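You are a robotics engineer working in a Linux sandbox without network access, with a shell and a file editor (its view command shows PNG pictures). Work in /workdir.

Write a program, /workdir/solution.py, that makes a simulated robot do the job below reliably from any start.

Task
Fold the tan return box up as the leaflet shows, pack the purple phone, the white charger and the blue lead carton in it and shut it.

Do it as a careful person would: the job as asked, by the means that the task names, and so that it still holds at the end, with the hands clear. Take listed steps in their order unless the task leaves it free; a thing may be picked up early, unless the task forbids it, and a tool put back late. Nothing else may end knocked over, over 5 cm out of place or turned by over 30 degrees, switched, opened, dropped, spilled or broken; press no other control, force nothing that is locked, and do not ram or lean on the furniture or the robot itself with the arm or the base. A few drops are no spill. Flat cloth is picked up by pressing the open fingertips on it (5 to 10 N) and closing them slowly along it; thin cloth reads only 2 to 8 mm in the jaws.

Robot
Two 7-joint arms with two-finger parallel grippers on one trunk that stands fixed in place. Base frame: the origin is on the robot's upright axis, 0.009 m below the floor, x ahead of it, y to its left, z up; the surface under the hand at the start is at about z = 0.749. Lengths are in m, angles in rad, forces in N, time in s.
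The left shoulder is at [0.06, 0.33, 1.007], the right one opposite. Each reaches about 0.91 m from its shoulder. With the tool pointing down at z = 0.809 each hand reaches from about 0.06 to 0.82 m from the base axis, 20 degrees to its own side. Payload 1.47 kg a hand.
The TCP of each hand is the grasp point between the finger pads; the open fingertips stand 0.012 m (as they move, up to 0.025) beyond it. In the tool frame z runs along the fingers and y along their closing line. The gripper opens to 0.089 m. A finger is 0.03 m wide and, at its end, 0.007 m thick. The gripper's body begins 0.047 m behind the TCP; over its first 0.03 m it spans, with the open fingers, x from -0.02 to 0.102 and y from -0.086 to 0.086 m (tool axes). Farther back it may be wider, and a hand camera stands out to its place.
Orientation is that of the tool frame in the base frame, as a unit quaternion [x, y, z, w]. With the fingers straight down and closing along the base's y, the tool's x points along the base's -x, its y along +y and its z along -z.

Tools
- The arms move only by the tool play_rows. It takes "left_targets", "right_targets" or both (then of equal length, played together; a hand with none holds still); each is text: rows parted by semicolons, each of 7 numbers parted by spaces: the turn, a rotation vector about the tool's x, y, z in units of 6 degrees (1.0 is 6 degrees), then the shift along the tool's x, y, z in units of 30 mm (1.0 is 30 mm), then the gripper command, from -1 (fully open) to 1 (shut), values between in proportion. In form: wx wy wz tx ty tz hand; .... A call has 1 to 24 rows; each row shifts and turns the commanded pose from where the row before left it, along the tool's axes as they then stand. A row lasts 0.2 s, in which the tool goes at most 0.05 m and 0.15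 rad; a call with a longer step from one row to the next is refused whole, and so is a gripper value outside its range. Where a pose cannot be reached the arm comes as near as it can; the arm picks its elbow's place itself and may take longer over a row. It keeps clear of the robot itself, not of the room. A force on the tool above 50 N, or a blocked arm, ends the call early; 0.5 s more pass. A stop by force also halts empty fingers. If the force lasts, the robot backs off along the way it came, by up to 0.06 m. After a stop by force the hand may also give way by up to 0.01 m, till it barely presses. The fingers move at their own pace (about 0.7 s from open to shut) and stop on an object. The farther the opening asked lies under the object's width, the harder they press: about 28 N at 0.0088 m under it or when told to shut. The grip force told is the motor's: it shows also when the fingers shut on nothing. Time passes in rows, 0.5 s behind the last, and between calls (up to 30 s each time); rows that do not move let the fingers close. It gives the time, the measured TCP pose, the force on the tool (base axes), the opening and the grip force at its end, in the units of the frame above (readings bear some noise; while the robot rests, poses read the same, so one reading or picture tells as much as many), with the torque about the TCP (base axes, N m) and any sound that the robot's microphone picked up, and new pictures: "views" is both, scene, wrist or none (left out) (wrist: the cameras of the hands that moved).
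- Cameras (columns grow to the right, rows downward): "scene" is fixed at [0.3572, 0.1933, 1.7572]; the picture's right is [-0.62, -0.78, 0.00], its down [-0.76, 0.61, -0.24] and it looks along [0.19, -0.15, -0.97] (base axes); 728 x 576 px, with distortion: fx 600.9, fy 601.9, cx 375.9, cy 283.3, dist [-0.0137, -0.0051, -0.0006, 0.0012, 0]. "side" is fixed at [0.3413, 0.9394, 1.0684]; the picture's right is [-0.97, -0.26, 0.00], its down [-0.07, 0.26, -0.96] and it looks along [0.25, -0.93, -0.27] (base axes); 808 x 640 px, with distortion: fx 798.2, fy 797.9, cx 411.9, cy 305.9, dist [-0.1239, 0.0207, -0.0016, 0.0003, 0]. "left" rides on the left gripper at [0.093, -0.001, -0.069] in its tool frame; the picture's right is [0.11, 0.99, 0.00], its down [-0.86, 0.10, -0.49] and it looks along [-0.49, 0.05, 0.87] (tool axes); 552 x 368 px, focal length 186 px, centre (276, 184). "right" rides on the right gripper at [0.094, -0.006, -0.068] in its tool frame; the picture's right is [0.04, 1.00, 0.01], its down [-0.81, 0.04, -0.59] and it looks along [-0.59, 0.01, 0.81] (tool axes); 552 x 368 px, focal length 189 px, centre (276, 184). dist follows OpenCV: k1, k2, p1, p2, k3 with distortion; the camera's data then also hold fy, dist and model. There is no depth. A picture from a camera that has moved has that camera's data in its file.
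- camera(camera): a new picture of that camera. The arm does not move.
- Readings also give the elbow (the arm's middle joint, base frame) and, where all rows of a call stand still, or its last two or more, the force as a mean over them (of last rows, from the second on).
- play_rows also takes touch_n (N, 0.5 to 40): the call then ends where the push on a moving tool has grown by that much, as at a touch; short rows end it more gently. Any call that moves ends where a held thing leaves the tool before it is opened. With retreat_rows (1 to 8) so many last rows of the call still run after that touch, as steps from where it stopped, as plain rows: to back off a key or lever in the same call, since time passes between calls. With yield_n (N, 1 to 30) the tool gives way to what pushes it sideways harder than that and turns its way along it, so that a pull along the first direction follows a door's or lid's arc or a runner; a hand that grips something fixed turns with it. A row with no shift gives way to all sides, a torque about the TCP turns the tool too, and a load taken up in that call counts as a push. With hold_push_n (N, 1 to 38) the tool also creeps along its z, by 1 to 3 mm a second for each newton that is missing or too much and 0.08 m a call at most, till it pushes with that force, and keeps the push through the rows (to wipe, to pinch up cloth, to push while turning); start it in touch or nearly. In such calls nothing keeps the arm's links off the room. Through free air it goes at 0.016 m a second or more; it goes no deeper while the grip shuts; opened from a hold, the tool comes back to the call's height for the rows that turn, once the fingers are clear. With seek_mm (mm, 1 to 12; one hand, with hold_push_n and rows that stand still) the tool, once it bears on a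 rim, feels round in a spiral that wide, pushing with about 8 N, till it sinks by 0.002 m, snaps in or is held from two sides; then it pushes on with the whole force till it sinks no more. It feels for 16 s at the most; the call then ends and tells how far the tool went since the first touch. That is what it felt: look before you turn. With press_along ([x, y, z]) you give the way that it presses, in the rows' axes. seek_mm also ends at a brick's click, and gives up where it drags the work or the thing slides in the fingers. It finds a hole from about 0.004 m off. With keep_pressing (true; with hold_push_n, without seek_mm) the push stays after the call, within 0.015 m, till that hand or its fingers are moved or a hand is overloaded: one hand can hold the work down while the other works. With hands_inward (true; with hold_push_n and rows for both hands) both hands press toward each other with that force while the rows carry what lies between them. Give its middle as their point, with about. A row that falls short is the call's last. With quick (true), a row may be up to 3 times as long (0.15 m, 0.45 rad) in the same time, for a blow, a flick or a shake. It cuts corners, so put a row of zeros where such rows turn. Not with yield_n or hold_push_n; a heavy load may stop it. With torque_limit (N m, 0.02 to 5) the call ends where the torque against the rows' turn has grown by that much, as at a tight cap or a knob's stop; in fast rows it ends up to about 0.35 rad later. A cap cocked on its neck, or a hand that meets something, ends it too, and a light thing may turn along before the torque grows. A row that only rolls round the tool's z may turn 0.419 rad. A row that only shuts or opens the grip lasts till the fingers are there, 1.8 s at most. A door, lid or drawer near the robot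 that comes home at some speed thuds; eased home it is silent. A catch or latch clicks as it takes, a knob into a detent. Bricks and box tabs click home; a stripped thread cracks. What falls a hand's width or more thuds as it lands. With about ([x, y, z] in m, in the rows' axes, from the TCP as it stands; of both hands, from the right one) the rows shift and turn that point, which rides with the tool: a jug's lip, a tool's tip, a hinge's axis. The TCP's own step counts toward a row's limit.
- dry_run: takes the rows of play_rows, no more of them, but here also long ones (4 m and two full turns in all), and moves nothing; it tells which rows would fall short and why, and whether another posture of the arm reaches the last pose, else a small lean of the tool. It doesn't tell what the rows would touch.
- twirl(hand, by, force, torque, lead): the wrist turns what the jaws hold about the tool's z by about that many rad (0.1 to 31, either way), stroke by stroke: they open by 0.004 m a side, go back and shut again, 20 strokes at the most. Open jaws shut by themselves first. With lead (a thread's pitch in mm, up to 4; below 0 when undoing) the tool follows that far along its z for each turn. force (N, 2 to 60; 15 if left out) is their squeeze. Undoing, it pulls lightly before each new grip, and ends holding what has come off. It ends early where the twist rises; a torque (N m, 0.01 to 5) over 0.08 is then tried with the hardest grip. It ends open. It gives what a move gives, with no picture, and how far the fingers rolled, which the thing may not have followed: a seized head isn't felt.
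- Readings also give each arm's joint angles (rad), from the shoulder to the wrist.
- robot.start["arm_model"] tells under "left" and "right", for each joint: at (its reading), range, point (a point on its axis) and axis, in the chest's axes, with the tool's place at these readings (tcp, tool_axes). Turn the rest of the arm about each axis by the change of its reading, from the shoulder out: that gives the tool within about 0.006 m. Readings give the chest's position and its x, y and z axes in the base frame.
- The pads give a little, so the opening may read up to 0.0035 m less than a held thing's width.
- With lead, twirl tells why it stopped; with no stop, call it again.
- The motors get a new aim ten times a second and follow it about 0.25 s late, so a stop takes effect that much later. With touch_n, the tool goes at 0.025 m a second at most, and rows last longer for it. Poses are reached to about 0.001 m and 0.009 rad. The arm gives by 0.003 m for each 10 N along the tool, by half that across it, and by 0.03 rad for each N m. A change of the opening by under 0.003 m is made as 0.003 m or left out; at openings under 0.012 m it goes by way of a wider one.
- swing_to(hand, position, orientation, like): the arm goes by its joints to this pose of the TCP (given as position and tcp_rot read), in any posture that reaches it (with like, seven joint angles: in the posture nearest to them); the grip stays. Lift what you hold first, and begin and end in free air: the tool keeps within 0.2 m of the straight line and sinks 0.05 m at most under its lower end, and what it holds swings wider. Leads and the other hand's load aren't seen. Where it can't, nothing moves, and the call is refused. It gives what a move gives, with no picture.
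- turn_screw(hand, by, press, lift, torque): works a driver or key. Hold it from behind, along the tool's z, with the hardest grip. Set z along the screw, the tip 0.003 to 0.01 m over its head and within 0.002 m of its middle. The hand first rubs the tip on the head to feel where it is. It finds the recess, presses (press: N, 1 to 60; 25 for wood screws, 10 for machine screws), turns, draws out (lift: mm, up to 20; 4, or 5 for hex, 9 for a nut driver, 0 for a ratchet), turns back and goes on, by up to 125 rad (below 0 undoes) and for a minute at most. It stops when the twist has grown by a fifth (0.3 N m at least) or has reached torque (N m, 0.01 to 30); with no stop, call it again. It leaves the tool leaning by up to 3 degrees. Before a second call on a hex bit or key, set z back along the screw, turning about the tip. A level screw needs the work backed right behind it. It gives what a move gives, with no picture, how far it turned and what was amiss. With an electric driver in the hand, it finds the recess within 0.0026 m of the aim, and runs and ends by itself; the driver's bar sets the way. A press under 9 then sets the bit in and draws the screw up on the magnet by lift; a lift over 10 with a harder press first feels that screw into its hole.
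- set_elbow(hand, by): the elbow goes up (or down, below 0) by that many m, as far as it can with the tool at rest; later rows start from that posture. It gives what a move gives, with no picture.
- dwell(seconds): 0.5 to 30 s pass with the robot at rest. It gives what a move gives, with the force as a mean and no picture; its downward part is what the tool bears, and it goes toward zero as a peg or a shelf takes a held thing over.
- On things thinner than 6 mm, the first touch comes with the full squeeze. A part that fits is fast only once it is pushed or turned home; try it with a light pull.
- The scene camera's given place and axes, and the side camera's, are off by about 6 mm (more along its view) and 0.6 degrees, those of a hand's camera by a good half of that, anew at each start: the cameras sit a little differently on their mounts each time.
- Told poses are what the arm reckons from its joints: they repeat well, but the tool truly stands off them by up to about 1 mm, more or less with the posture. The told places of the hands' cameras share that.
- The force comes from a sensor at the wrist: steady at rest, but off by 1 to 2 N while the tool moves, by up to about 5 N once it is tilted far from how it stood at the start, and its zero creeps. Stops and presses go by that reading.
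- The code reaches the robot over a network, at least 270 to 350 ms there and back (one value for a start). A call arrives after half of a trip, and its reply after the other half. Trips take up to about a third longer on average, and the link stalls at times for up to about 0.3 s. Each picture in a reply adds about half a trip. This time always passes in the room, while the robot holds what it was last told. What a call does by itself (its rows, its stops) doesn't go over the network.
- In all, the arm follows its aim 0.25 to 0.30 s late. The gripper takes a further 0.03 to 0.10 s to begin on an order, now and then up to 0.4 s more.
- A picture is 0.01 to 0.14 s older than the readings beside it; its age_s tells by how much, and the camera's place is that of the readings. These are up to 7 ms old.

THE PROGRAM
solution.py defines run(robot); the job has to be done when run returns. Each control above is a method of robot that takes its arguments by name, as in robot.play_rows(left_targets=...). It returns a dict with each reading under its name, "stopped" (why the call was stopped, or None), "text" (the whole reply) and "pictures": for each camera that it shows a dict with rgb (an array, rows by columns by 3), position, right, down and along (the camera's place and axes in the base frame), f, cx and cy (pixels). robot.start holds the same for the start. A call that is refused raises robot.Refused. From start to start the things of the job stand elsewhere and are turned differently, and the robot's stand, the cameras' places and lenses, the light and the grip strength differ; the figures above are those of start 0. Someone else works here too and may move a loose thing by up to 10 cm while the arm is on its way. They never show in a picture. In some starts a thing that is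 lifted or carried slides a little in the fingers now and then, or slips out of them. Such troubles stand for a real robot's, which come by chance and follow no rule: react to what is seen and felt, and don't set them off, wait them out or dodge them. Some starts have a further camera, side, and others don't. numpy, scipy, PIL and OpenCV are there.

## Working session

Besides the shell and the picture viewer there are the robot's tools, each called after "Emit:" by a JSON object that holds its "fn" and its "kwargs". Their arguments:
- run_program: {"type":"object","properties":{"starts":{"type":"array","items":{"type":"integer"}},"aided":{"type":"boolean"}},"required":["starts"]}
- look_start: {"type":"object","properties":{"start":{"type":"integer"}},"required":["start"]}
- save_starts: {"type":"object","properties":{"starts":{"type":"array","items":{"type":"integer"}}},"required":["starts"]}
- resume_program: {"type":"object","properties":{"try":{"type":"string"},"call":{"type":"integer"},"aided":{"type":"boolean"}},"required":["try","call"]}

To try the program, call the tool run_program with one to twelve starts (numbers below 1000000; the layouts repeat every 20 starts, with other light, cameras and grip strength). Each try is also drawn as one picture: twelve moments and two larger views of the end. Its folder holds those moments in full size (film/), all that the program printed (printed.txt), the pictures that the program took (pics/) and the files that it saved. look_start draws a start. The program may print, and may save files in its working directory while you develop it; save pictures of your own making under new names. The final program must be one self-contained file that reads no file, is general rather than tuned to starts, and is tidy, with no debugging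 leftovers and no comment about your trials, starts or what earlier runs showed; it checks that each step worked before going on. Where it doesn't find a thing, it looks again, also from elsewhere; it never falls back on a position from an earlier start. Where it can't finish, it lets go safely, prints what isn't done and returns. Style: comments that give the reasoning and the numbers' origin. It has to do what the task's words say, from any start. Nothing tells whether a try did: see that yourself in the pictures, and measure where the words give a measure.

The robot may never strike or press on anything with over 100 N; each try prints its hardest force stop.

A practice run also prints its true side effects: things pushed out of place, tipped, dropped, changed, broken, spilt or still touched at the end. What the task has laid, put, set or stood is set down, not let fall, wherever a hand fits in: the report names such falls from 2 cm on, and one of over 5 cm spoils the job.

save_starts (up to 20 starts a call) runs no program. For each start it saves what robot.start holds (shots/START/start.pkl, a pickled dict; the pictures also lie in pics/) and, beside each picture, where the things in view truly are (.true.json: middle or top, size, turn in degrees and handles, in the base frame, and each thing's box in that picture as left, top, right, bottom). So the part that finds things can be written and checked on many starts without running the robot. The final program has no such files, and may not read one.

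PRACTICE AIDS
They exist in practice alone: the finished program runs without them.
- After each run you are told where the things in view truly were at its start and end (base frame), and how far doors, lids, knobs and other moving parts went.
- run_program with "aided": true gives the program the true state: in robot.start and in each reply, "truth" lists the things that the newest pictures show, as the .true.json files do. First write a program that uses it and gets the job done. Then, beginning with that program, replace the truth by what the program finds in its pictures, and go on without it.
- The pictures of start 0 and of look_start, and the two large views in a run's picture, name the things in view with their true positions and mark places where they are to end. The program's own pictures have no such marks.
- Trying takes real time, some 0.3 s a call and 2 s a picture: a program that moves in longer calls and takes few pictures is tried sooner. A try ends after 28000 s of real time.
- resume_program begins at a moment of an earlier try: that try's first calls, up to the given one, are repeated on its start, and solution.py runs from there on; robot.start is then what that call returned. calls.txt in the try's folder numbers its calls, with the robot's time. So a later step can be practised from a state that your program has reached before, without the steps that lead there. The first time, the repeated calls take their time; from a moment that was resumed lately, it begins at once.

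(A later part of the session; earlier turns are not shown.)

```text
truly, parts that move: tan return box left side turns from 90 (shut) to 0 (open) degrees: 0 at the start, 0 to 159 on the way, 88.9 at the end; tan return box left front ear turns from 90 (shut) to 0 (open) degrees: 0 at the start, -73.6 to 150.9 on the way, 89.5 at the end; tan return box left back ear turns from 90 (shut) to 0 (open) degrees: 0 at the start, -73.5 to 150 on the way, 85.7 at the end; tan return box front wall turns from 90 (shut) to 0 (open) degrees: -0 at the start, -0 to 90.7 on the way, 89.2 at the end; tan return box wall top turns from 90 (shut) to 0 (open) degrees: 0 at the start, 0 to 98.2 on the way, 86.4 at the end; tan return box back wall turns from 90 (shut) to 0 (open) degrees: -0 at the start, -0.1 to 90 on the way, 42.5 at the end; tan return box inner wall turns from 90 (shut) to 0 (open) degrees: 0 at the start, 0 to 108.3 on the way, 92.5 at the end; tan return box left lid wing turns from 90 (shut) to 0 (open) degrees: 0 at the start, 0 to 168.1 on the way, 98.3 at the end
Trying to fold the left side up: stopped in row 1 (right hand): the force on the tool passed its limit at 50 N (the readings are from after the stop); the commanded pose is now the measured one.
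Trying to pack the phone: stopped in row 23 (right hand): the arm was blocked (forearm on something outside); the commanded pose is now the measured one.
Trying to pack the phone: stopped in row 11 (right hand): the arm was blocked (forearm on something outside); the commanded pose is now the measured one.
Trying to pack the phone: stopped in row 19 (right hand): the arm was blocked (forearm on something outside); the commanded pose is now the measured one.
Trying to pack the phone: stopped in row 10 (right hand): the arm was blocked (forearm on something outside); the commanded pose is now the measured one.
Trying to pack the phone: stopped in row 10 (right hand): the arm was blocked (forearm on something outside); the commanded pose is now the measured one.
Not done: pack the phone; pack the charger; pack the carton; shut the box.

start 323: the program ran to its end; ended at 922 s after 417 calls; force stops 0; side effects: none; picture: runs/094_start323/film.png
truly, at the start (base frame, m): tan return box middle [0.493, 0.035, 0.751], turned -25.0 degrees; purple phone middle [0.482, -0.269, 0.786], turned 141.0 degrees; tan return box inside top [0.494, 0.037, 0.753], turned -25.0 degrees; white charger middle [0.553, -0.271, 0.766], turned 93.0 degrees; blue lead carton middle [0.657, -0.281, 0.764], turned 80.0 degrees; tan return box left side middle [0.39, 0.082, 0.751], turned to 0.0 degrees (shut 90.0, open 0.0); tan return box left front ear middle [0.351, -0.003, 0.751], turned to 0.0 degrees (shut 90.0, open 0.0); tan return box front wall middle [0.454, -0.05, 0.751], turned to -0.0 degrees (shut 90.0, open 0.0); tan return box wall top middle [0.445, -0.07, 0.751], turned to 0.0 degrees (shut 90.0, open 0.0); tan return box left back ear middle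 [0.43, 0.166, 0.751], turned to 0.0 degrees (shut 90.0, open 0.0); tan return box inner wall middle [0.436, -0.09, 0.751], turned to 0.0 degrees (shut 90.0, open 0.0); tan return box back wall middle [0.532, 0.12, 0.751], turned to -0.0 degrees (shut 90.0, open 0.0); tan return box right side middle [0.596, -0.012, 0.751], turned to 0.0 degrees (shut 90.0, open 0.0); red job board middle [0.579, -0.287, 0.763], turned 75.0 degrees; tan return box left lid wing middle [0.476, 0.245, 0.751], turned to 0.0 degrees (shut 90.0, open 0.0); tan return box right front ear middle [0.556, -0.098, 0.751], turned to 0.0 degrees (shut 90.0, open 0.0)
truly, at the end (base frame, m): tan return box middle [0.499, 0.014, 0.751], turned -12.0 degrees; purple phone middle [0.491, -0.021, 0.757], turned 78.0 degrees; tan return box inside top [0.5, 0.015, 0.753], turned -12.0 degrees; white charger middle [0.552, 0.038, 0.763], turned 168.0 degrees; blue lead carton middle [0.475, 0.058, 0.761], turned 168.0 degrees; tan return box wall top middle [0.484, -0.056, 0.789], turned to 88.6 degrees (shut 90.0, open 0.0); tan return box front wall middle [0.484, -0.059, 0.77], turned to 89.2 degrees (shut 90.0, open 0.0); tan return box lid flap middle [0.486, -0.048, 0.776], turned to 86.4 degrees (shut 90.0, open 0.0); tan return box inner wall middle [0.485, -0.052, 0.771], turned to 90.3 degrees (shut 90.0, open 0.0); tan return box left front ear middle [0.415, -0.041, 0.77], turned to 89.5 degrees (shut 90.0, open 0.0); tan return box right front ear middle [0.554, -0.071, 0.77], turned to 89.4 degrees (shut 90.0, open 0.0); tan return box lid middle [0.501, 0.021, 0.79], turned to 92.5 degrees (shut 90.0, open 0.0); tan return box left lid wing middle [0.415, 0.036, 0.776], turned to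 99.4 degrees (shut 90.0, open 0.0); tan return box left side middle [0.407, 0.034, 0.77], turned to 88.8 degrees (shut 90.0, open 0.0); tan return box right lid wing middle [0.586, 0.0, 0.776], turned to 96.9 degrees (shut 90.0, open 0.0); tan return box right side middle [0.592, -0.006, 0.77], turned to 88.8 degrees (shut 90.0, open 0.0)
truly, parts that move: tan return box left side turns from 90 (shut) to 0 (open) degrees: 0 at the start, 0 to 159.1 on the way, 88.8 at the end; tan return box left front ear turns from 90 (shut) to 0 (open) degrees: 0 at the start, -73.8 to 151.7 on the way, 89.5 at the end; tan return box front wall turns from 90 (shut) to 0 (open) degrees: -0 at the start, -0 to 90.7 on the way, 89.2 at the end; tan return box wall top turns from 90 (shut) to 0 (open) degrees: 0 at the start, -0.1 to 98.1 on the way, 88.6 at the end; tan return box left back ear turns from 90 (shut) to 0 (open) degrees: 0 at the start, -73.7 to 146.4 on the way, 89.2 at the end; tan return box inner wall turns from 90 (shut) to 0 (open) degrees: 0 at the start, 0 to 107.8 on the way, 90.3 at the end; tan return box back wall turns from 90 (shut) to 0 (open) degrees: -0 at the start, -0.1 to 90.7 on the way, 86.6 at the end; tan return box right side turns from 90 (shut) to 0 (open) degrees: 0 at the start, 0 to 159.6 on the way, 88.8 at the end
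The box is folded, packed and shut.

start 324: the program ran to its end; ended at 940 s after 419 calls; force stops 0; side effects: none; picture: runs/094_start324/film.png
truly, at the start (base frame, m): tan return box middle [0.631, 0.17, 0.735], turned 11.0 degrees; purple phone middle [0.646, -0.148, 0.766], turned 151.0 degrees; tan return box inside top [0.631, 0.172, 0.736], turned 11.0 degrees; white charger middle [0.725, -0.114, 0.751], turned 61.0 degrees; blue lead carton middle [0.799, -0.127, 0.748], turned 89.0 degrees; tan return box left back ear middle [0.503, 0.24, 0.735], turned to 0.0 degrees (shut 90.0, open 0.0); tan return box left side middle [0.52, 0.149, 0.735], turned to 0.0 degrees (shut 90.0, open 0.0); tan return box left lid wing middle [0.495, 0.331, 0.735], turned to 0.0 degrees (shut 90.0, open 0.0); tan return box left front ear middle [0.537, 0.056, 0.735], turned to 0.0 degrees (shut 90.0, open 0.0); tan return box back wall middle [0.614, 0.262, 0.735], turned to -0.0 degrees (shut 90.0, open 0.0); tan return box lid middle [0.597, 0.348, 0.735], turned to 0.0 degrees (shut 90.0, open 0.0); tan return box front wall middle [0.648, 0.078, 0.735], turned to -0.0 degrees (shut 90.0, open 0.0); tan return box wall top middle [0.652, 0.056, 0.735], turned to 0.0 degrees (shut 90.0, open 0.0); tan return box lid flap middle [0.582, 0.43, 0.735], turned to 0.0 degrees (shut 90.0, open 0.0); tan return box inner wall middle [0.656, 0.035, 0.735], turned to 0.0 degrees (shut 90.0, open 0.0); red job board middle [0.719, -0.139, 0.745], turned 109.0 degrees
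truly, at the end (base frame, m): tan return box middle [0.642, 0.079, 0.735], turned 8.0 degrees; purple phone middle [0.646, 0.041, 0.74], turned 98.0 degrees; tan return box inside top [0.642, 0.081, 0.736], turned 8.0 degrees; white charger middle [0.682, 0.121, 0.748], turned 8.0 degrees; blue lead carton middle [0.604, 0.113, 0.745], turned 10.0 degrees; tan return box wall top middle [0.652, 0.009, 0.773], turned to 89.6 degrees (shut 90.0, open 0.0); tan return box front wall middle [0.653, 0.006, 0.754], turned to 89.2 degrees (shut 90.0, open 0.0); tan return box lid flap middle [0.651, 0.017, 0.759], turned to 86.2 degrees (shut 90.0, open 0.0); tan return box inner wall middle [0.652, 0.013, 0.754], turned to 89.3 degrees (shut 90.0, open 0.0); tan return box left front ear middle [0.582, -0.001, 0.754], turned to 89.5 degrees (shut 90.0, open 0.0); tan return box right front ear middle [0.722, 0.019, 0.754], turned to 89.5 degrees (shut 90.0, open 0.0); red job board middle [0.719, -0.139, 0.745], turned 109.0 degrees; tan return box lid middle [0.641, 0.086, 0.773], turned to 92.8 degrees (shut 90.0, open 0.0); tan return box left lid wing middle [0.554, 0.071, 0.759], turned to 94.7 degrees (shut 90.0, open 0.0); tan return box left side middle [0.549, 0.065, 0.754], turned to 89.0 degrees (shut 90.0, open 0.0); tan return box right lid wing middle [0.727, 0.097, 0.759], turned to 99.6 degrees (shut 90.0, open 0.0)
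truly, parts that move: tan return box left back ear turns from 90 (shut) to 0 (open) degrees: 0 at the start, -72.2 to 149.8 on the way, 89.2 at the end; tan return box left side turns from 90 (shut) to 0 (open) degrees: 0 at the start, 0 to 158.6 on the way, 89 at the end; tan return box left lid wing turns from 90 (shut) to 0 (open) degrees: 0 at the start, 0 to 163.2 on the way, 94.7 at the end; tan return box left front ear turns from 90 (shut) to 0 (open) degrees: 0 at the start, -72.2 to 149.1 on the way, 89.5 at the end; tan return box back wall turns from 90 (shut) to 0 (open) degrees: -0 at the start, -0.1 to 90.7 on the way, 86.6 at the end; tan return box lid turns from 90 (shut) to 0 (open) degrees: 0 at the start, -2.5 to 92.9 on the way, 92.8 at the end; tan return box front wall turns from 90 (shut) to 0 (open) degrees: -0 at the start, -0 to 90.8 on the way, 89.2 at the end; tan return box wall top turns from 90 (shut) to 0 (open) degrees: 0 at the start, 0 to 98.2 on the way, 89.6 at the end
The box is folded, packed and shut.

start 325: the program ran to its end; ended at 941 s after 419 calls; force stops 0; side effects: none; picture: runs/094_start325/film.png
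truly, at the start (base frame, m): tan return box middle [0.626, 0.168, 0.746], turned -2.0 degrees; purple phone middle [0.624, -0.165, 0.781], turned 27.0 degrees; tan return box inside top [0.626, 0.17, 0.748], turned -2.0 degrees; white charger middle [0.701, -0.116, 0.762], turned -14.0 degrees; blue lead carton middle [0.778, -0.087, 0.76], turned 65.0 degrees; tan return box back wall middle [0.629, 0.262, 0.746], turned to -0.0 degrees (shut 90.0, open 0.0); tan return box left back ear middle [0.516, 0.265, 0.746], turned to 0.0 degrees (shut 90.0, open 0.0); tan return box lid middle [0.632, 0.349, 0.746], turned to 0.0 degrees (shut 90.0, open 0.0); tan return box left lid wing middle [0.529, 0.356, 0.746], turned to 0.0 degrees (shut 90.0, open 0.0); tan return box left side middle [0.513, 0.172, 0.746], turned to 0.0 degrees (shut 90.0, open 0.0); tan return box right back ear middle [0.742, 0.257, 0.746], turned to 0.0 degrees (shut 90.0, open 0.0); tan return box right lid wing middle [0.736, 0.348, 0.746], turned to 0.0 degrees (shut 90.0, open 0.0); tan return box lid flap middle [0.635, 0.433, 0.746], turned to 0.0 degrees (shut 90.0, open 0.0); tan return box right side middle [0.739, 0.164, 0.746], turned to 0.0 degrees (shut 90.0, open 0.0); tan return box front wall middle [0.622, 0.075, 0.746], turned to -0.0 degrees (shut 90.0, open 0.0); tan return box left front ear middle [0.51, 0.078, 0.746], turned to 0.0 degrees (shut 90.0, open 0.0)
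truly, at the end (base frame, m): tan return box middle [0.618, 0.082, 0.746], turned 8.0 degrees; purple phone middle [0.622, 0.047, 0.752], turned 97.0 degrees; tan return box inside top [0.618, 0.083, 0.748], turned 8.0 degrees; white charger middle [0.657, 0.121, 0.759], turned 8.0 degrees; blue lead carton middle [0.581, 0.114, 0.757], turned 8.0 degrees; tan return box wall top middle [0.627, 0.011, 0.785], turned to 86.0 degrees (shut 90.0, open 0.0); tan return box front wall middle [0.628, 0.008, 0.766], turned to 89.2 degrees (shut 90.0, open 0.0); tan return box lid flap middle [0.626, 0.019, 0.772], turned to 86.4 degrees (shut 90.0, open 0.0); tan return box inner wall middle [0.627, 0.015, 0.766], turned to 92.9 degrees (shut 90.0, open 0.0); tan return box left front ear middle [0.557, 0.002, 0.766], turned to 89.4 degrees (shut 90.0, open 0.0); tan return box right front ear middle [0.698, 0.021, 0.766], turned to 89.5 degrees (shut 90.0, open 0.0); red job board middle [0.707, -0.138, 0.758], turned 108.0 degrees; tan return box lid middle [0.617, 0.089, 0.786], turned to 92.5 degrees (shut 90.0, open 0.0); tan return box left lid wing middle [0.531, 0.074, 0.772], turned to 99.4 degrees (shut 90.0, open 0.0); tan return box left side middle [0.524, 0.069, 0.766], turned to 88.8 degrees (shut 90.0, open 0.0); tan return box right lid wing middle [0.705, 0.098, 0.771], turned to 92.5 degrees (shut 90.0, open 0.0)
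truly, parts that move: tan return box back wall turns from 90 (shut) to 0 (open) degrees: -0 at the start, -0.1 to 90.7 on the way, 86.6 at the end; tan return box left back ear turns from 90 (shut) to 0 (open) degrees: 0 at the start, -75.5 to 142.8 on the way, 89.2 at the end; tan return box lid turns from 90 (shut) to 0 (open) degrees: 0 at the start, -0.4 to 92.5 on the way, 92.5 at the end; tan return box left lid wing turns from 90 (shut) to 0 (open) degrees: 0 at the start, -0.1 to 172 on the way, 99.4 at the end; tan return box left side turns from 90 (shut) to 0 (open) degrees: 0 at the start, 0 to 159.7 on the way, 88.8 at the end; tan return box right back ear turns from 90 (shut) to 0 (open) degrees: 0 at the start, -75.1 to 149.3 on the way, 89.2 at the end; tan return box right lid wing turns from 90 (shut) to 0 (open) degrees: 0 at the start, 0 to 158.5 on the way, 92.5 at the end; tan return box lid flap turns from 90 (shut) to 0 (open) degrees: 0 at the start, -19.4 to 101 on the way, 86.4 at the end
The box is folded, packed and shut.

start 326: the program ran to its end; ended at 915 s after 407 calls; force stops 0; side effects: none; picture: runs/094_start326/film.png
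truly, at the start (base frame, m): tan return box middle [0.503, 0.136, 0.735], turned 34.0 degrees; purple phone middle [0.696, -0.185, 0.77], turned -165.0 degrees; tan return box inside top [0.502, 0.138, 0.736], turned 34.0 degrees; white charger middle [0.616, -0.252, 0.751], turned -63.0 degrees; blue lead carton middle [0.548, -0.313, 0.748], turned 2.0 degrees; tan return box back wall middle [0.45, 0.213, 0.735], turned to -0.0 degrees (shut 90.0, open 0.0); tan return box left back ear middle [0.357, 0.149, 0.735], turned to 0.0 degrees (shut 90.0, open 0.0); tan return box left side middle [0.409, 0.072, 0.735], turned to 0.0 degrees (shut 90.0, open 0.0); tan return box lid middle [0.401, 0.286, 0.735], turned to -0.0 degrees (shut 90.0, open 0.0); tan return box left lid wing middle [0.313, 0.229, 0.735], turned to 0.0 degrees (shut 90.0, open 0.0); tan return box left front ear middle [0.463, -0.005, 0.735], turned to 0.0 degrees (shut 90.0, open 0.0); tan return box right back ear middle [0.544, 0.276, 0.735], turned to 0.0 degrees (shut 90.0, open 0.0); tan return box front wall middle [0.555, 0.059, 0.735], turned to -0.0 degrees (shut 90.0, open 0.0); tan return box right side middle [0.596, 0.2, 0.735], turned to 0.0 degrees (shut 90.0, open 0.0); tan return box wall top middle [0.568, 0.041, 0.735], turned to -0.0 degrees (shut 90.0, open 0.0); tan return box right lid wing middle [0.485, 0.346, 0.735], turned to 0.0 degrees (shut 90.0, open 0.0)
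truly, at the end (base frame, m): tan return box middle [0.471, 0.021, 0.735], turned -4.0 degrees; purple phone middle [0.469, -0.01, 0.741], turned 87.0 degrees; tan return box inside top [0.471, 0.022, 0.736], turned -4.0 degrees; white charger middle [0.519, 0.053, 0.748], turned -4.0 degrees; blue lead carton middle [0.44, 0.062, 0.745], turned -4.0 degrees; tan return box wall top middle [0.466, -0.05, 0.773], turned to 89.4 degrees (shut 90.0, open 0.0); tan return box front wall middle [0.466, -0.054, 0.754], turned to 89.2 degrees (shut 90.0, open 0.0); tan return box lid flap middle [0.467, -0.042, 0.759], turned to 85.9 degrees (shut 90.0, open 0.0); tan return box inner wall middle [0.466, -0.047, 0.754], turned to 89.6 degrees (shut 90.0, open 0.0); tan return box left front ear middle [0.395, -0.046, 0.754], turned to 89.5 degrees (shut 90.0, open 0.0); tan return box right front ear middle [0.537, -0.055, 0.754], turned to 89.5 degrees (shut 90.0, open 0.0); tan return box lid middle [0.471, 0.028, 0.773], turned to 93.1 degrees (shut 90.0, open 0.0); tan return box left lid wing middle [0.383, 0.031, 0.759], turned to 94.7 degrees (shut 90.0, open 0.0); tan return box right lid wing middle [0.558, 0.019, 0.759], turned to 98.4 degrees (shut 90.0, open 0.0); tan return box left side middle [0.377, 0.027, 0.754], turned to 89.2 degrees (shut 90.0, open 0.0); tan return box right side middle [0.565, 0.014, 0.754], turned to 88.9 degrees (shut 90.0, open 0.0)
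truly, parts that move: tan return box back wall turns from 90 (shut) to 0 (open) degrees: -0 at the start, -0.1 to 90.7 on the way, 86.7 at the end; tan return box left back ear turns from 90 (shut) to 0 (open) degrees: 0 at the start, -75.5 to 148.8 on the way, 89.2 at the end; tan return box left side turns from 90 (shut) to 0 (open) degrees: 0 at the start, 0 to 159.6 on the way, 89.2 at the end; tan return box lid turns from 90 (shut) to 0 (open) degrees: -0 at the start, -1.1 to 93.1 on the way, 93.1 at the end; tan return box left lid wing turns from 90 (shut) to 0 (open) degrees: 0 at the start, -0.1 to 163.5 on the way, 94.7 at the end; tan return box left front ear turns from 90 (shut) to 0 (open) degrees: 0 at the start, -75.5 to 147.9 on the way, 89.5 at the end; tan return box right back ear turns from 90 (shut) to 0 (open) degrees: 0 at the start, -74.8 to 151.8 on the way, 89.2 at the end; tan return box front wall turns from 90 (shut) to 0 (open) degrees: -0 at the start, -0 to 90.7 on the way, 89.2 at the end
The box is folded, packed and shut.

start 327: the program ran to its end; ended at 966 s after 434 calls; force stops 0; side effects: none; picture: runs/094_start327/film.png
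truly, at the start (base frame, m): tan return box middle [0.518, -0.188, 0.743], turned -29.0 degrees; purple phone middle [0.437, -0.523, 0.778], turned 128.0 degrees; tan return box inside top [0.519, -0.187, 0.744], turned -29.0 degrees; white charger middle [0.489, -0.562, 0.759], turned 23.0 degrees; blue lead carton middle [0.589, -0.597, 0.757], turned 48.0 degrees; tan return box left back ear middle [0.465, -0.052, 0.743], turned to 0.0 degrees (shut 90.0, open 0.0); tan return box left side middle [0.419, -0.133, 0.743], turned to 0.0 degrees (shut 90.0, open 0.0); tan return box back wall middle [0.564, -0.107, 0.743], turned to -0.0 degrees (shut 90.0, open 0.0); tan return box left lid wing middle [0.517, 0.023, 0.743], turned to 0.0 degrees (shut 90.0, open 0.0); tan return box left front ear middle [0.373, -0.215, 0.743], turned to 0.0 degrees (shut 90.0, open 0.0); tan return box lid middle [0.607, -0.03, 0.743], turned to 0.0 degrees (shut 90.0, open 0.0); tan return box front wall middle [0.472, -0.269, 0.743], turned to -0.0 degrees (shut 90.0, open 0.0); tan return box wall top middle [0.461, -0.289, 0.743], turned to 0.0 degrees (shut 90.0, open 0.0); tan return box inner wall middle [0.451, -0.308, 0.743], turned to 0.0 degrees (shut 90.0, open 0.0); tan return box right back ear middle [0.662, -0.163, 0.743], turned to 0.0 degrees (shut 90.0, open 0.0); tan return box right side middle [0.617, -0.243, 0.743], turned to 0.0 degrees (shut 90.0, open 0.0)
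truly, at the end (base frame, m): tan return box middle [0.51, -0.01, 0.743], turned -12.0 degrees; purple phone middle [0.501, -0.043, 0.749], turned 78.0 degrees; tan return box inside top [0.51, -0.008, 0.744], turned -12.0 degrees; white charger middle [0.562, 0.015, 0.755], turned -12.0 degrees; blue lead carton middle [0.484, 0.033, 0.753], turned -12.0 degrees; tan return box wall top middle [0.495, -0.079, 0.781], turned to 88.9 degrees (shut 90.0, open 0.0); tan return box front wall middle [0.495, -0.082, 0.762], turned to 89.2 degrees (shut 90.0, open 0.0); tan return box lid flap middle [0.497, -0.071, 0.768], turned to 86.4 degrees (shut 90.0, open 0.0); tan return box inner wall middle [0.496, -0.075, 0.762], turned to 90.0 degrees (shut 90.0, open 0.0); tan return box left front ear middle [0.426, -0.065, 0.762], turned to 89.4 degrees (shut 90.0, open 0.0); tan return box right front ear middle [0.565, -0.093, 0.762], turned to 89.4 degrees (shut 90.0, open 0.0); tan return box lid middle [0.511, -0.003, 0.782], turned to 92.4 degrees (shut 90.0, open 0.0); tan return box left lid wing middle [0.424, 0.013, 0.768], turned to 94.3 degrees (shut 90.0, open 0.0); tan return box left side middle [0.417, 0.009, 0.762], turned to 88.8 degrees (shut 90.0, open 0.0); tan return box right lid wing middle [0.598, -0.023, 0.768], turned to 92.4 degrees (shut 90.0, open 0.0); tan return box right side middle [0.602, -0.029, 0.762], turned to 88.9 degrees (shut 90.0, open 0.0)
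truly, parts that move: tan return box left back ear turns from 90 (shut) to 0 (open) degrees: 0 at the start, -75.7 to 140.5 on the way, 89.2 at the end; tan return box left side turns from 90 (shut) to 0 (open) degrees: 0 at the start, 0 to 159.7 on the way, 88.8 at the end; tan return box back wall turns from 90 (shut) to 0 (open) degrees: -0 at the start, -0.1 to 90.7 on the way, 86.5 at the end; tan return box left lid wing turns from 90 (shut) to 0 (open) degrees: 0 at the start, -1.5 to 163.3 on the way, 94.3 at the end; tan return box left front ear turns from 90 (shut) to 0 (open) degrees: 0 at the start, -75.8 to 150 on the way, 89.4 at the end; tan return box lid turns from 90 (shut) to 0 (open) degrees: 0 at the start, 0 to 92.6 on the way, 92.4 at the end; tan return box front wall turns from 90 (shut) to 0 (open) degrees: -0 at the start, -0 to 90.7 on the way, 89.2 at the end; tan return box wall top turns from 90 (shut) to 0 (open) degrees: 0 at the start, 0 to 98.2 on the way, 88.9 at the end
Trying to pack the charger: stopped in row 10 (right hand): the held thing left the tool; the commanded pose is now the measured one.
The box is folded, packed and shut.

start 328: the program ran to its end; ended at 904 s after 414 calls; force stops 0; side effects: none; picture: runs/094_start328/film.png
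truly, at the start (base frame, m): tan return box middle [0.51, 0.053, 0.732], turned 29.0 degrees; purple phone middle [0.328, -0.187, 0.764], turned 171.0 degrees; tan return box inside top [0.509, 0.055, 0.734], turned 29.0 degrees; white charger middle [0.385, -0.241, 0.747], turned 22.0 degrees; blue lead carton middle [0.451, -0.296, 0.746], turned 113.0 degrees; tan return box left side middle [0.411, -0.001, 0.732], turned to 0.0 degrees (shut 90.0, open 0.0); tan return box back wall middle [0.466, 0.135, 0.732], turned to -0.0 degrees (shut 90.0, open 0.0); tan return box left back ear middle [0.367, 0.08, 0.732], turned to 0.0 degrees (shut 90.0, open 0.0); tan return box front wall middle [0.555, -0.029, 0.732], turned to -0.0 degrees (shut 90.0, open 0.0); tan return box left front ear middle [0.456, -0.084, 0.732], turned to 0.0 degrees (shut 90.0, open 0.0); tan return box wall top middle [0.566, -0.049, 0.732], turned to 0.0 degrees (shut 90.0, open 0.0); tan return box right side middle [0.61, 0.107, 0.732], turned to 0.0 degrees (shut 90.0, open 0.0); tan return box inner wall middle [0.576, -0.068, 0.732], turned to 0.0 degrees (shut 90.0, open 0.0); tan return box lid middle [0.423, 0.212, 0.732], turned to 0.0 degrees (shut 90.0, open 0.0); tan return box left lid wing middle [0.331, 0.165, 0.732], turned to 0.0 degrees (shut 90.0, open 0.0); tan return box right back ear middle [0.565, 0.188, 0.732], turned to 0.0 degrees (shut 90.0, open 0.0)
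truly, at the end (base frame, m): tan return box middle [0.458, 0.038, 0.732], turned -8.0 degrees; purple phone middle [0.453, 0.005, 0.738], turned 82.0 degrees; tan return box inside top [0.458, 0.039, 0.734], turned -8.0 degrees; white charger middle [0.508, 0.067, 0.744], turned -8.0 degrees; blue lead carton middle [0.429, 0.082, 0.743], turned 172.0 degrees; tan return box wall top middle [0.448, -0.033, 0.77], turned to 89.2 degrees (shut 90.0, open 0.0); tan return box front wall middle [0.448, -0.036, 0.751], turned to 89.2 degrees (shut 90.0, open 0.0); tan return box lid flap middle [0.449, -0.025, 0.756], turned to 85.9 degrees (shut 90.0, open 0.0); tan return box inner wall middle [0.449, -0.029, 0.752], turned to 89.8 degrees (shut 90.0, open 0.0); tan return box left front ear middle [0.378, -0.023, 0.752], turned to 89.5 degrees (shut 90.0, open 0.0); tan return box right front ear middle [0.518, -0.042, 0.752], turned to 89.5 degrees (shut 90.0, open 0.0); tan return box lid middle [0.459, 0.045, 0.77], turned to 93.1 degrees (shut 90.0, open 0.0); red job board middle [0.41, -0.241, 0.743], turned 44.0 degrees; tan return box left lid wing middle [0.371, 0.054, 0.756], turned to 94.5 degrees (shut 90.0, open 0.0); tan return box right lid wing middle [0.545, 0.03, 0.757], turned to 98.5 degrees (shut 90.0, open 0.0); tan return box left side middle [0.364, 0.05, 0.751], turned to 88.9 degrees (shut 90.0, open 0.0)
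truly, parts that move: tan return box left side turns from 90 (shut) to 0 (open) degrees: 0 at the start, 0 to 158.6 on the way, 88.9 at the end; tan return box back wall turns from 90 (shut) to 0 (open) degrees: -0 at the start, -0.1 to 90.7 on the way, 86.6 at the end; tan return box left back ear turns from 90 (shut) to 0 (open) degrees: 0 at the start, -72.2 to 150.8 on the way, 89.2 at the end; tan return box front wall turns from 90 (shut) to 0 (open) degrees: -0 at the start, -0 to 90.8 on the way, 89.2 at the end; tan return box left front ear turns from 90 (shut) to 0 (open) degrees: 0 at the start, -72.3 to 148.6 on the way, 89.5 at the end; tan return box wall top turns from 90 (shut) to 0 (open) degrees: 0 at the start, -0.1 to 98.3 on the way, 89.2 at the end; tan return box right side turns from 90 (shut) to 0 (open) degrees: 0 at the start, 0 to 159.7 on the way, 89.1 at the end; tan return box inner wall turns from 90 (shut) to 0 (open) degrees: 0 at the start, 0 to 107.4 on the way, 89.8 at the end
The box is folded, packed and shut.

start 329: the program ran to its end; ended at 913 s after 413 calls; force stops 0; side effects: none; picture: runs/094_start329/film.png
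truly, at the start (base frame, m): tan return box middle [0.559, 0.057, 0.748], turned 23.0 degrees; purple phone middle [0.644, -0.215, 0.781], turned 116.0 degrees; tan return box inside top [0.558, 0.058, 0.749], turned 23.0 degrees; white charger middle [0.669, -0.271, 0.763], turned -164.0 degrees; blue lead carton middle [0.718, -0.334, 0.761], turned 31.0 degrees; tan return box left back ear middle [0.419, 0.098, 0.748], turned to 0.0 degrees (shut 90.0, open 0.0); tan return box back wall middle [0.522, 0.143, 0.748], turned to -0.0 degrees (shut 90.0, open 0.0); tan return box left lid wing middle [0.391, 0.185, 0.748], turned to 0.0 degrees (shut 90.0, open 0.0); tan return box left side middle [0.455, 0.012, 0.748], turned to 0.0 degrees (shut 90.0, open 0.0); tan return box lid middle [0.488, 0.224, 0.748], turned to -0.0 degrees (shut 90.0, open 0.0); tan return box lid flap middle [0.455, 0.3, 0.748], turned to 0.0 degrees (shut 90.0, open 0.0); tan return box right back ear middle [0.626, 0.186, 0.748], turned to 0.0 degrees (shut 90.0, open 0.0); tan return box right lid wing middle [0.582, 0.266, 0.748], turned to 0.0 degrees (shut 90.0, open 0.0); tan return box left front ear middle [0.492, -0.074, 0.748], turned to 0.0 degrees (shut 90.0, open 0.0); tan return box front wall middle [0.595, -0.029, 0.748], turned to -0.0 degrees (shut 90.0, open 0.0); tan return box right side middle [0.663, 0.101, 0.748], turned to 0.0 degrees (shut 90.0, open 0.0)
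truly, at the end (base frame, m): tan return box middle [0.547, 0.02, 0.748], turned -3.0 degrees; purple phone middle [0.545, -0.016, 0.753], turned 87.0 degrees; tan return box inside top [0.547, 0.022, 0.749], turned -3.0 degrees; tan return box wall top middle [0.543, -0.051, 0.786], turned to 90.1 degrees (shut 90.0, open 0.0); tan return box front wall middle [0.543, -0.054, 0.767], turned to 89.2 degrees (shut 90.0, open 0.0); tan return box lid flap middle [0.544, -0.043, 0.773], turned to 86.3 degrees (shut 90.0, open 0.0); tan return box inner wall middle [0.543, -0.047, 0.767], turned to 88.8 degrees (shut 90.0, open 0.0); tan return box left front ear middle [0.472, -0.047, 0.767], turned to 89.5 degrees (shut 90.0, open 0.0); tan return box right front ear middle [0.614, -0.055, 0.767], turned to 89.5 degrees (shut 90.0, open 0.0); tan return box lid middle [0.547, 0.027, 0.787], turned to 92.6 degrees (shut 90.0, open 0.0); tan return box left lid wing middle [0.46, 0.029, 0.773], turned to 97.6 degrees (shut 90.0, open 0.0); tan return box left side middle [0.453, 0.025, 0.767], turned to 89.0 degrees (shut 90.0, open 0.0); tan return box right lid wing middle [0.635, 0.02, 0.773], turned to 97.4 degrees (shut 90.0, open 0.0); tan return box right side middle [0.641, 0.015, 0.767], turned to 89.0 degrees (shut 90.0, open 0.0); tan return box back wall middle [0.551, 0.095, 0.767], turned to 86.6 degrees (shut 90.0, open 0.0); tan return box left back ear middle [0.478, 0.095, 0.767], turned to 89.2 degrees (shut 90.0, open 0.0)
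truly, parts that move: tan return box left back ear turns from 90 (shut) to 0 (open) degrees: 0 at the start, -75.1 to 141.5 on the way, 89.2 at the end; tan return box back wall turns from 90 (shut) to 0 (open) degrees: -0 at the start, -0.1 to 90.7 on the way, 86.6 at the end; tan return box left lid wing turns from 90 (shut) to 0 (open) degrees: 0 at the start, -0.1 to 168.4 on the way, 97.6 at the end; tan return box left side turns from 90 (shut) to 0 (open) degrees: 0 at the start, 0 to 159.5 on the way, 89 at the end; tan return box lid turns from 90 (shut) to 0 (open) degrees: -0 at the start, -0 to 92.7 on the way, 92.6 at the end; tan return box lid flap turns from 90 (shut) to 0 (open) degrees: 0 at the start, -17.4 to 100.1 on the way, 86.3 at the end; tan return box right back ear turns from 90 (shut) to 0 (open) degrees: 0 at the start, -74.7 to 149.4 on the way, 89.2 at the end; tan return box right lid wing turns from 90 (shut) to 0 (open) degrees: 0 at the start, 0 to 168 on the way, 97.4 at the end
The box is folded, packed and shut.
```

View /workdir/runs/094_start322/film.png

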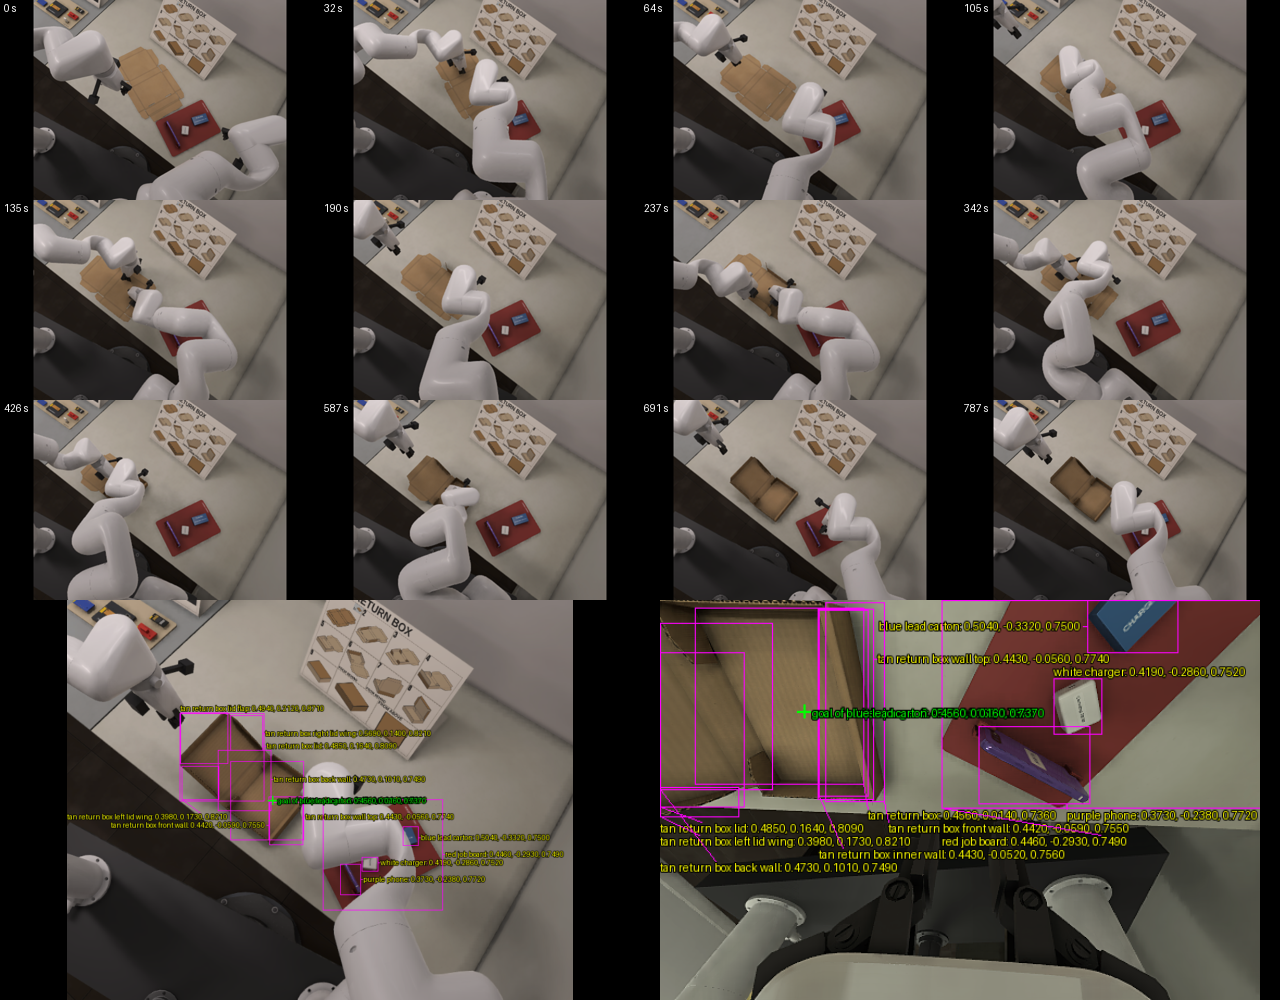

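```bash
cd /workdir && ls runs/094_start322 runs/094_start322/film && cat runs/094_start322/printed.txt && cut -c1-150 runs/094_start322/calls.txt | sed -n '1,90p'
```

```text
runs/094_start322:
calls.txt
film
film.png
pics
printed.txt
solution.py

runs/094_start322/film:
00_0s.png
01_32s.png
02_64s.png
03_105s.png
04_135s.png
05_190s.png
06_237s.png
07_342s.png
08_426s.png
09_587s.png
10_691s.png
11_787s.png
Trying to fold the left side up: stopped in row 1 (right hand): the force on the tool passed its limit at 50 N (the readings are from after the stop); the commanded pose is now the measured one.
Trying to pack the phone: stopped in row 23 (right hand): the arm was blocked (forearm on something outside); the commanded pose is now the measured one.
Trying to pack the phone: stopped in row 11 (right hand): the arm was blocked (forearm on something outside); the commanded pose is now the measured one.
Trying to pack the phone: stopped in row 19 (right hand): the arm was blocked (forearm on something outside); the commanded pose is now the measured one.
Trying to pack the phone: stopped in row 10 (right hand): the arm was blocked (forearm on something outside); the commanded pose is now the measured one.
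Trying to pack the phone: stopped in row 10 (right hand): the arm was blocked (forearm on something outside); the commanded pose is now the measured one.
Not done: pack the phone; pack the charger; pack the carton; shut the box.
1 1.1 s play_rows
2 1.5 s camera
3 2.1 s camera
4 2.7 s camera
5 5.4 s play_rows
6 9.3 s swing_to
7 14.0 s swing_to
8 15.1 s play_rows
9 15.5 s camera
10 16.8 s play_rows
11 17.2 s camera
12 20.7 s play_rows
13 21.1 s camera
14 26.1 s play_rows
15 26.5 s camera
16 29.0 s play_rows
17 31.0 s play_rows
18 32.1 s play_rows
19 34.2 s play_rows
20 36.5 s play_rows
21 42.4 s play_rows
22 46.5 s play_rows
23 48.4 s play_rows
24 48.7 s camera
25 51.5 s play_rows
26 57.6 s play_rows
27 59.7 s play_rows
28 61.4 s play_rows
29 61.8 s camera
30 64.2 s play_rows
31 65.7 s play_rows
32 66.1 s camera
33 69.7 s play_rows
34 70.1 s camera
35 73.7 s play_rows
36 74.1 s camera
37 77.7 s play_rows
38 78.0 s camera
39 82.2 s play_rows
40 84.7 s play_rows
41 85.8 s play_rows
42 87.7 s play_rows
43 91.3 s play_rows
44 92.8 s play_rows
45 93.2 s camera
46 96.8 s play_rows
47 97.2 s camera
48 100.7 s play_rows
49 101.1 s camera
50 104.7 s play_rows
51 105.1 s camera
52 109.3 s play_rows
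53 111.8 s play_rows
54 112.9 s play_rows
55 115.6 s play_rows
56 119.6 s play_rows
57 120.0 s camera
58 120.6 s camera
59 124.3 s play_rows
60 127.7 s play_rows
61 128.2 s camera
62 128.7 s camera
63 132.1 s play_rows
64 135.2 s play_rows
65 136.4 s play_rows
66 137.7 s play_rows
67 139.4 s play_rows
68 140.5 s play_rows
69 141.9 s play_rows
70 143.0 s play_rows
71 144.7 s play_rows
72 146.3 s play_rows
73 148.0 s play_rows
74 149.8 s play_rows
75 151.7 s play_rows
76 155.1 s play_rows
77 157.0 s dwell
78 161.0 s play_rows
79 164.8 s play_rows
80 167.6 s dwell
81 170.6 s play_rows
82 172.2 s play_rows
83 172.6 s camera
84 173.2 s camera
85 175.6 s play_rows
86 176.0 s camera
87 176.6 s camera
88 179.9 s play_rows
89 181.1 s play_rows
90 183.0 s play_rows
```

```bash
cd /workdir && cat src/4_arms.py
```

```text
# ---------------------------------------------------------------- the arms

PAD = 6.5           # a fingertip's thickness
HALF_FINGER = 15    # half a finger's width
LOST_WAY = 3.5      # how far a sideways push goes before it bears: the joints stick and the pads give
OPEN = 88.8         # the widest opening
ARM = 649           # from shoulder to wrist, stretched
SHOULDERS = {LEFT: vec(60, 330, 1007), RIGHT: vec(60, -330, 1007)}


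def beyond(gap):
    """How far the fingertips stand beyond the TCP; they swing on 55 mm links."""
    return np.sqrt(55 ** 2 - (gap / 2 - 9.2) ** 2) - 29.4


def lowest_corner(axes):
    """The point of the shut fingertips that meets the table first."""
    return vec(HALF_FINGER, 5, 0) * np.sign(-axes[2].round(3))


def underside(width, gap):
    """Points round the parts of the hand that lead when it comes down with that gap and
    closes to that width: pads, their backings, the links, the body, the drive.  They lie
    2 outside the parts, in tool axes from the middle between the fingertips."""
    parts = [(-17, 17, width / 2, gap / 2 + PAD + 2, 0), (-17, 17, width / 2, gap / 2 + 15, -13),
             (-27, 27, 0, gap / 2 + 27, -45), (-30, 104, 0, gap / 2 + 44, -72), (-62, 0, 0, 45, -110)]
    half = np.concatenate([perimeter(vec((a, c, z), (b, c, z), (b, d, z), (a, d, z)), 14) for a, b, c, d, z in parts])
    return np.r_[half, half * (1, -1, 1)]


class Way:
    """A waypoint: the tool's point `at` (tool axes, from the middle between the
    fingertips) lies at `point` and pushes with the force `push`.  The fingers
    stand `gap` apart and are told to close `squeeze` more.  The hand comes by
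    at most `step` a row."""

    def __init__(self, point, axes, gap=0, at=(0, 0, 0), step=40, push=(0, 0, 0), squeeze=0):
        self.point, self.axes, self.step, self.push = vec(*point), axes, step, vec(*push)
        self.at, self.opening = vec(*at) + beyond(gap) * Z, gap - squeeze


class Arms:
    """Plays waypoints that are given in `frame`."""

    def __init__(self, robot):
        self.robot, self.reading, self.frame = robot, robot.start, Frame()
        self.model = robot.start['arm_model']
        # Rows go on from the commanded pose, which no reading tells, so it is kept here.
        self.aim = {hand: self.pose(hand) for hand in HANDS}
        self.opening = {hand: self.gap(hand) for hand in HANDS}
        self.height_error = dict.fromkeys(HANDS, 0.)
        self.clicks = 0

    def pose(self, hand):
        return (1000 * vec(*self.reading[hand + '_position']),
                Rotation.from_quat(self.reading[hand + '_tcp_rot']).as_matrix())

    def gap(self, hand):
        return 1000 * self.reading[hand + '_finger_gap']

    def grip_force(self, hand):
        return self.reading[hand + '_gripper_force']

    def force(self, hand):
        return vec(*self.reading[hand + '_wrist_force']) @ self.frame.axes

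    def tip(self, hand, at=(0, 0, 0)):
        position, axes = self.pose(hand)
        return self.frame.from_base(position + axes @ (at + beyond(self.gap(hand)) * Z)) - self.height_error[hand] * Z

    def body(self, hand):
        """The hand behind its fingers, with its camera and the wrist."""
        position, axes = self.pose(hand)
        return Prism(rectangle(180, 100)[:, :2] + (25, 0), 290, axes, position - 320 * axes[:, 2])

    def here(self, hand, shift=(0, 0, 0), opening=None, step=40, relaxed=False):
        """A waypoint off the commanded pose or, relaxed, off the measured one."""
        position, axes = self.pose(hand) if relaxed else self.aim[hand]
        opening = self.opening[hand] if opening is None else opening
        point = self.frame.from_base(position) - self.height_error[hand] * Z + shift
        return Way(point, self.frame.axes.T @ axes, opening, -beyond(opening) * Z, step)

    def give(self, hand, axes, at, force):
        """How far the tool shifts and turns under a force at its point `at`.

        The stiffnesses (N m/rad of joints, trunk and tool, N/m along and across
        the tool) come from presses on a table.  The shift is kept to 25 mm, as
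        an arm that lags its aim by more counts as blocked.
        """
        model, spin, shift, joints = self.model[hand], np.eye(3), np.zeros(3), []
        for axis, point, angle in zip(model['axis'], model['point'],
                                      np.subtract(self.reading[hand + '_joint angles'], model['at'])):
            axis, point = spin @ axis, spin @ point + shift
            step = turn(np.degrees(angle) * axis)
            spin, shift = step @ spin, step @ (shift - point) + point
            joints.append((axis, point))
        tcp = spin @ model['tcp'] + shift
        jacobian = np.array([np.r_[np.cross(axis, tcp - point), axis]
                             for axis, point in joints + [(axis, -Z) for axis in (X, Y, Z)]])
        load = np.r_[force, np.cross(axes @ at / 1000, force)]
        along = axes[:, 2] * (axes[:, 2] @ force)
        bend = (jacobian @ load / vec(1540, 1210, 915, 645, 430, 720, 230, 10700, 10700, 4870)) @ jacobian
        bend += np.r_[along / 3990 + (force - along) / 11090, load[3:] / 31.3]
        bend *= .025 / max(norm(bend[:3]), .025)
        return 1000 * bend[:3], np.degrees(bend[3:])

    def command(self, hand, way, lean=0):
        """The TCP's pose to command for a waypoint, with the wrist leant so much more toward the shoulder."""
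        point = self.frame.to_base(way.point) + self.height_error[hand] * Z
        axes = turn(lean * heading(azimuth(SHOULDERS[hand] - point) + 90)) @ self.frame.axes @ way.axes
        shift, twist = self.give(hand, axes, way.at, self.frame.axes @ way.push)
        return point - axes @ way.at + shift, turn(twist) @ axes

    def slack(self, hand, way, lean=0):
        """The reach that is left.  The wrist sits 247 behind the TCP and 76 to the side."""
        position, axes = self.command(hand, way, lean)
        arm = position - 247 * axes[:, 2] - SHOULDERS[hand]
        along = arm @ axes[:, 2]
        return ARM - np.hypot(along, norm(arm - along * axes[:, 2]) - 76)

    def target(self, hand, way):
        """A straight arm may snap through at the elbow, so the wrist leans till 10 of reach are left."""
        lean = next((lean for lean in np.arange(0, 25, .5) if self.slack(hand, way, lean) > 10), 25)
        return self.command(hand, way, lean)

    def leaning(self, hand, camera, point):
        """Tool axes for work near a point, leant toward the shoulder as far as reach asks."""
        home = azimuth(self.frame.from_base(SHOULDERS[hand]) - point)
        for lean in range(0, 41, 4):
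            if self.slack(hand, Way(point, tool(camera, lean, home))) > 25:
                break
        return tool(camera, lean, home)

    @staticmethod
    def split(hand, axes):
        """The camera's azimuth, in the range that the last joint allows, and the lean."""
        lean = np.degrees(np.arccos(min(-axes[2, 2], 1))) * heading(azimuth(-axes[:, 2]) + 90)
        middle = 330 if hand == LEFT else 30
        return middle + wrap(azimuth(turn(-lean) @ axes[:, 0]) - middle), lean

    def steps(self, hand, start, goal, opening, at=np.zeros(3), step=30, least=1):
        """Poses from start to goal, within a row's limits of 50 mm and 8.6 degrees."""
        (camera_a, lean_a), (camera_b, lean_b) = self.split(hand, start[1]), self.split(hand, goal[1])
        a, b = start[0] + start[1] @ at, goal[0] + goal[1] @ at
        count = max(least, int(np.ceil(max(norm(b - a) / step, abs(camera_b - camera_a) / 7.6,
                                           norm(lean_b - lean_a) / 7.5) - 1e-6)))
        while True:
            poses = []
            for k in np.arange(1, count + 1) / count:
                axes = turn(lean_a + k * (lean_b - lean_a)) @ tool(camera_a + k * (camera_b - camera_a))
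                poses.append((a + k * (b - a) - axes @ at, axes, opening))
            if all(norm(q[0] - p[0]) < 48 and norm(turn_vector(p[1].T @ q[1])) < 8.4
                   for p, q in zip([start] + poses, poses)):
                return poses
            count += 1

    def move(self, hand, *ways, **options):
        return self.move_both({hand: ways}, **options)

    def move_both(self, ways, in_step=False, **options):
        """Go through each hand's waypoints, if asked in step; True if a touch ended the move."""
        paths = {hand: [self.aim[hand]] for hand in ways}
        for stage in itertools.zip_longest(*ways.values()):
            legs = {hand: (paths[hand][-1], self.target(hand, way), way.opening, way.at, way.step)
                    for hand, way in zip(ways, stage) if way}
            least = max(len(self.steps(hand, *leg)) for hand, leg in legs.items()) if in_step else 1
            for hand, leg in legs.items():
                paths[hand] += self.steps(hand, *leg, least)
        return self.play({hand: path[1:] for hand, path in paths.items()}, **options)

    def rows(self, hand, path):
        rows = []
        for position, axes, opening in path:
            last_position, last_axes = self.aim[hand]
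            numbers = (*turn_vector(last_axes.T @ axes) / 6, *(position - last_position) @ last_axes / 30,
                       np.clip(1 - 2 * opening / OPEN, -1, 1))
            rows.append(' '.join(f'{n:.5f}' for n in numbers))
            self.aim[hand], self.opening[hand] = (position, axes), opening
        return ';'.join(rows)

    def play(self, paths, carrying=False, **options):
        while count := max(map(len, paths.values())):
            paths = {hand: path + path[-1:] * (count - len(path)) for hand, path in paths.items()}
            self.call('play_rows', **{hand + '_targets': self.rows(hand, path[:24]) for hand, path in paths.items()},
                      **options)
            stop, aimed = self.reading['stopped'], self.aim
            short = re.search(r'.*out of reach.*', self.reading['text'])
            if not stop and not short:
                paths = {hand: path[24:] for hand, path in paths.items()}
                continue
            # A stop makes the measured poses the commanded ones, and so ends any press.
            self.aim = {hand: self.pose(hand) if stop or hand in paths else aimed[hand] for hand in HANDS}
            if stop and 'touch_n' in options and 'as much as was asked' in stop:
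                return True
            if short or carrying or 'left the tool' not in stop:
                raise Trouble(stop or short[0])
            # Card that slides off a spread finger reads like a lost load; go on from there.
            row = re.search(r'row (\d+)', stop)
            done = min(int(row[1]) if row else 24, count - 1)
            paths = {hand: paths[hand][done:] if hand in paths else [(*aimed[hand], self.opening[hand])]
                     for hand in HANDS}
            paths = {hand: self.steps(hand, self.aim[hand], path[0], path[0][2]) + path[1:]
                     for hand, path in paths.items()}
        return False

    def call(self, control, **arguments):
        try:
            self.reading = getattr(self.robot, control)(**arguments)
        except self.robot.Refused as refusal:
            raise Trouble(f'{control} was refused: {refusal}') from refusal
        self.clicks += sum(line.count('click') for line in self.reading['text'].splitlines() if 'heard' in line)

    def wait(self, seconds):
        self.call('dwell', seconds=seconds)

    def set_grip(self, hand, opening):
        self.move(hand, self.here(hand, opening=opening))

    def settle(self, hand):
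        """For a hand in free air: drop an error in the kept aim."""
        if norm(self.pose(hand)[0] - self.aim[hand][0]) > 1.8:
            self.aim[hand] = self.pose(hand)

    def swing(self, hand, way):
        """Go to a waypoint with the elbow up, clear of the wall and of the other arm."""
        position, axes = self.target(hand, way)
        sign, out = (-1 if hand == LEFT else 1), azimuth(position - SHOULDERS[hand])
        roll = np.radians(wrap(out - self.split(hand, axes)[0]))
        self.call('swing_to', hand=hand, position=list(position / 1000),
                  orientation=list(Rotation.from_matrix(axes).as_quat()),
                  like=[sign * np.radians(out), .5, 0, 1.5, 0, 1.1, sign * roll])
        self.aim[hand] = position, axes
        self.settle(hand)
        if self.reading['stopped']:
            raise Trouble(self.reading['stopped'])
```

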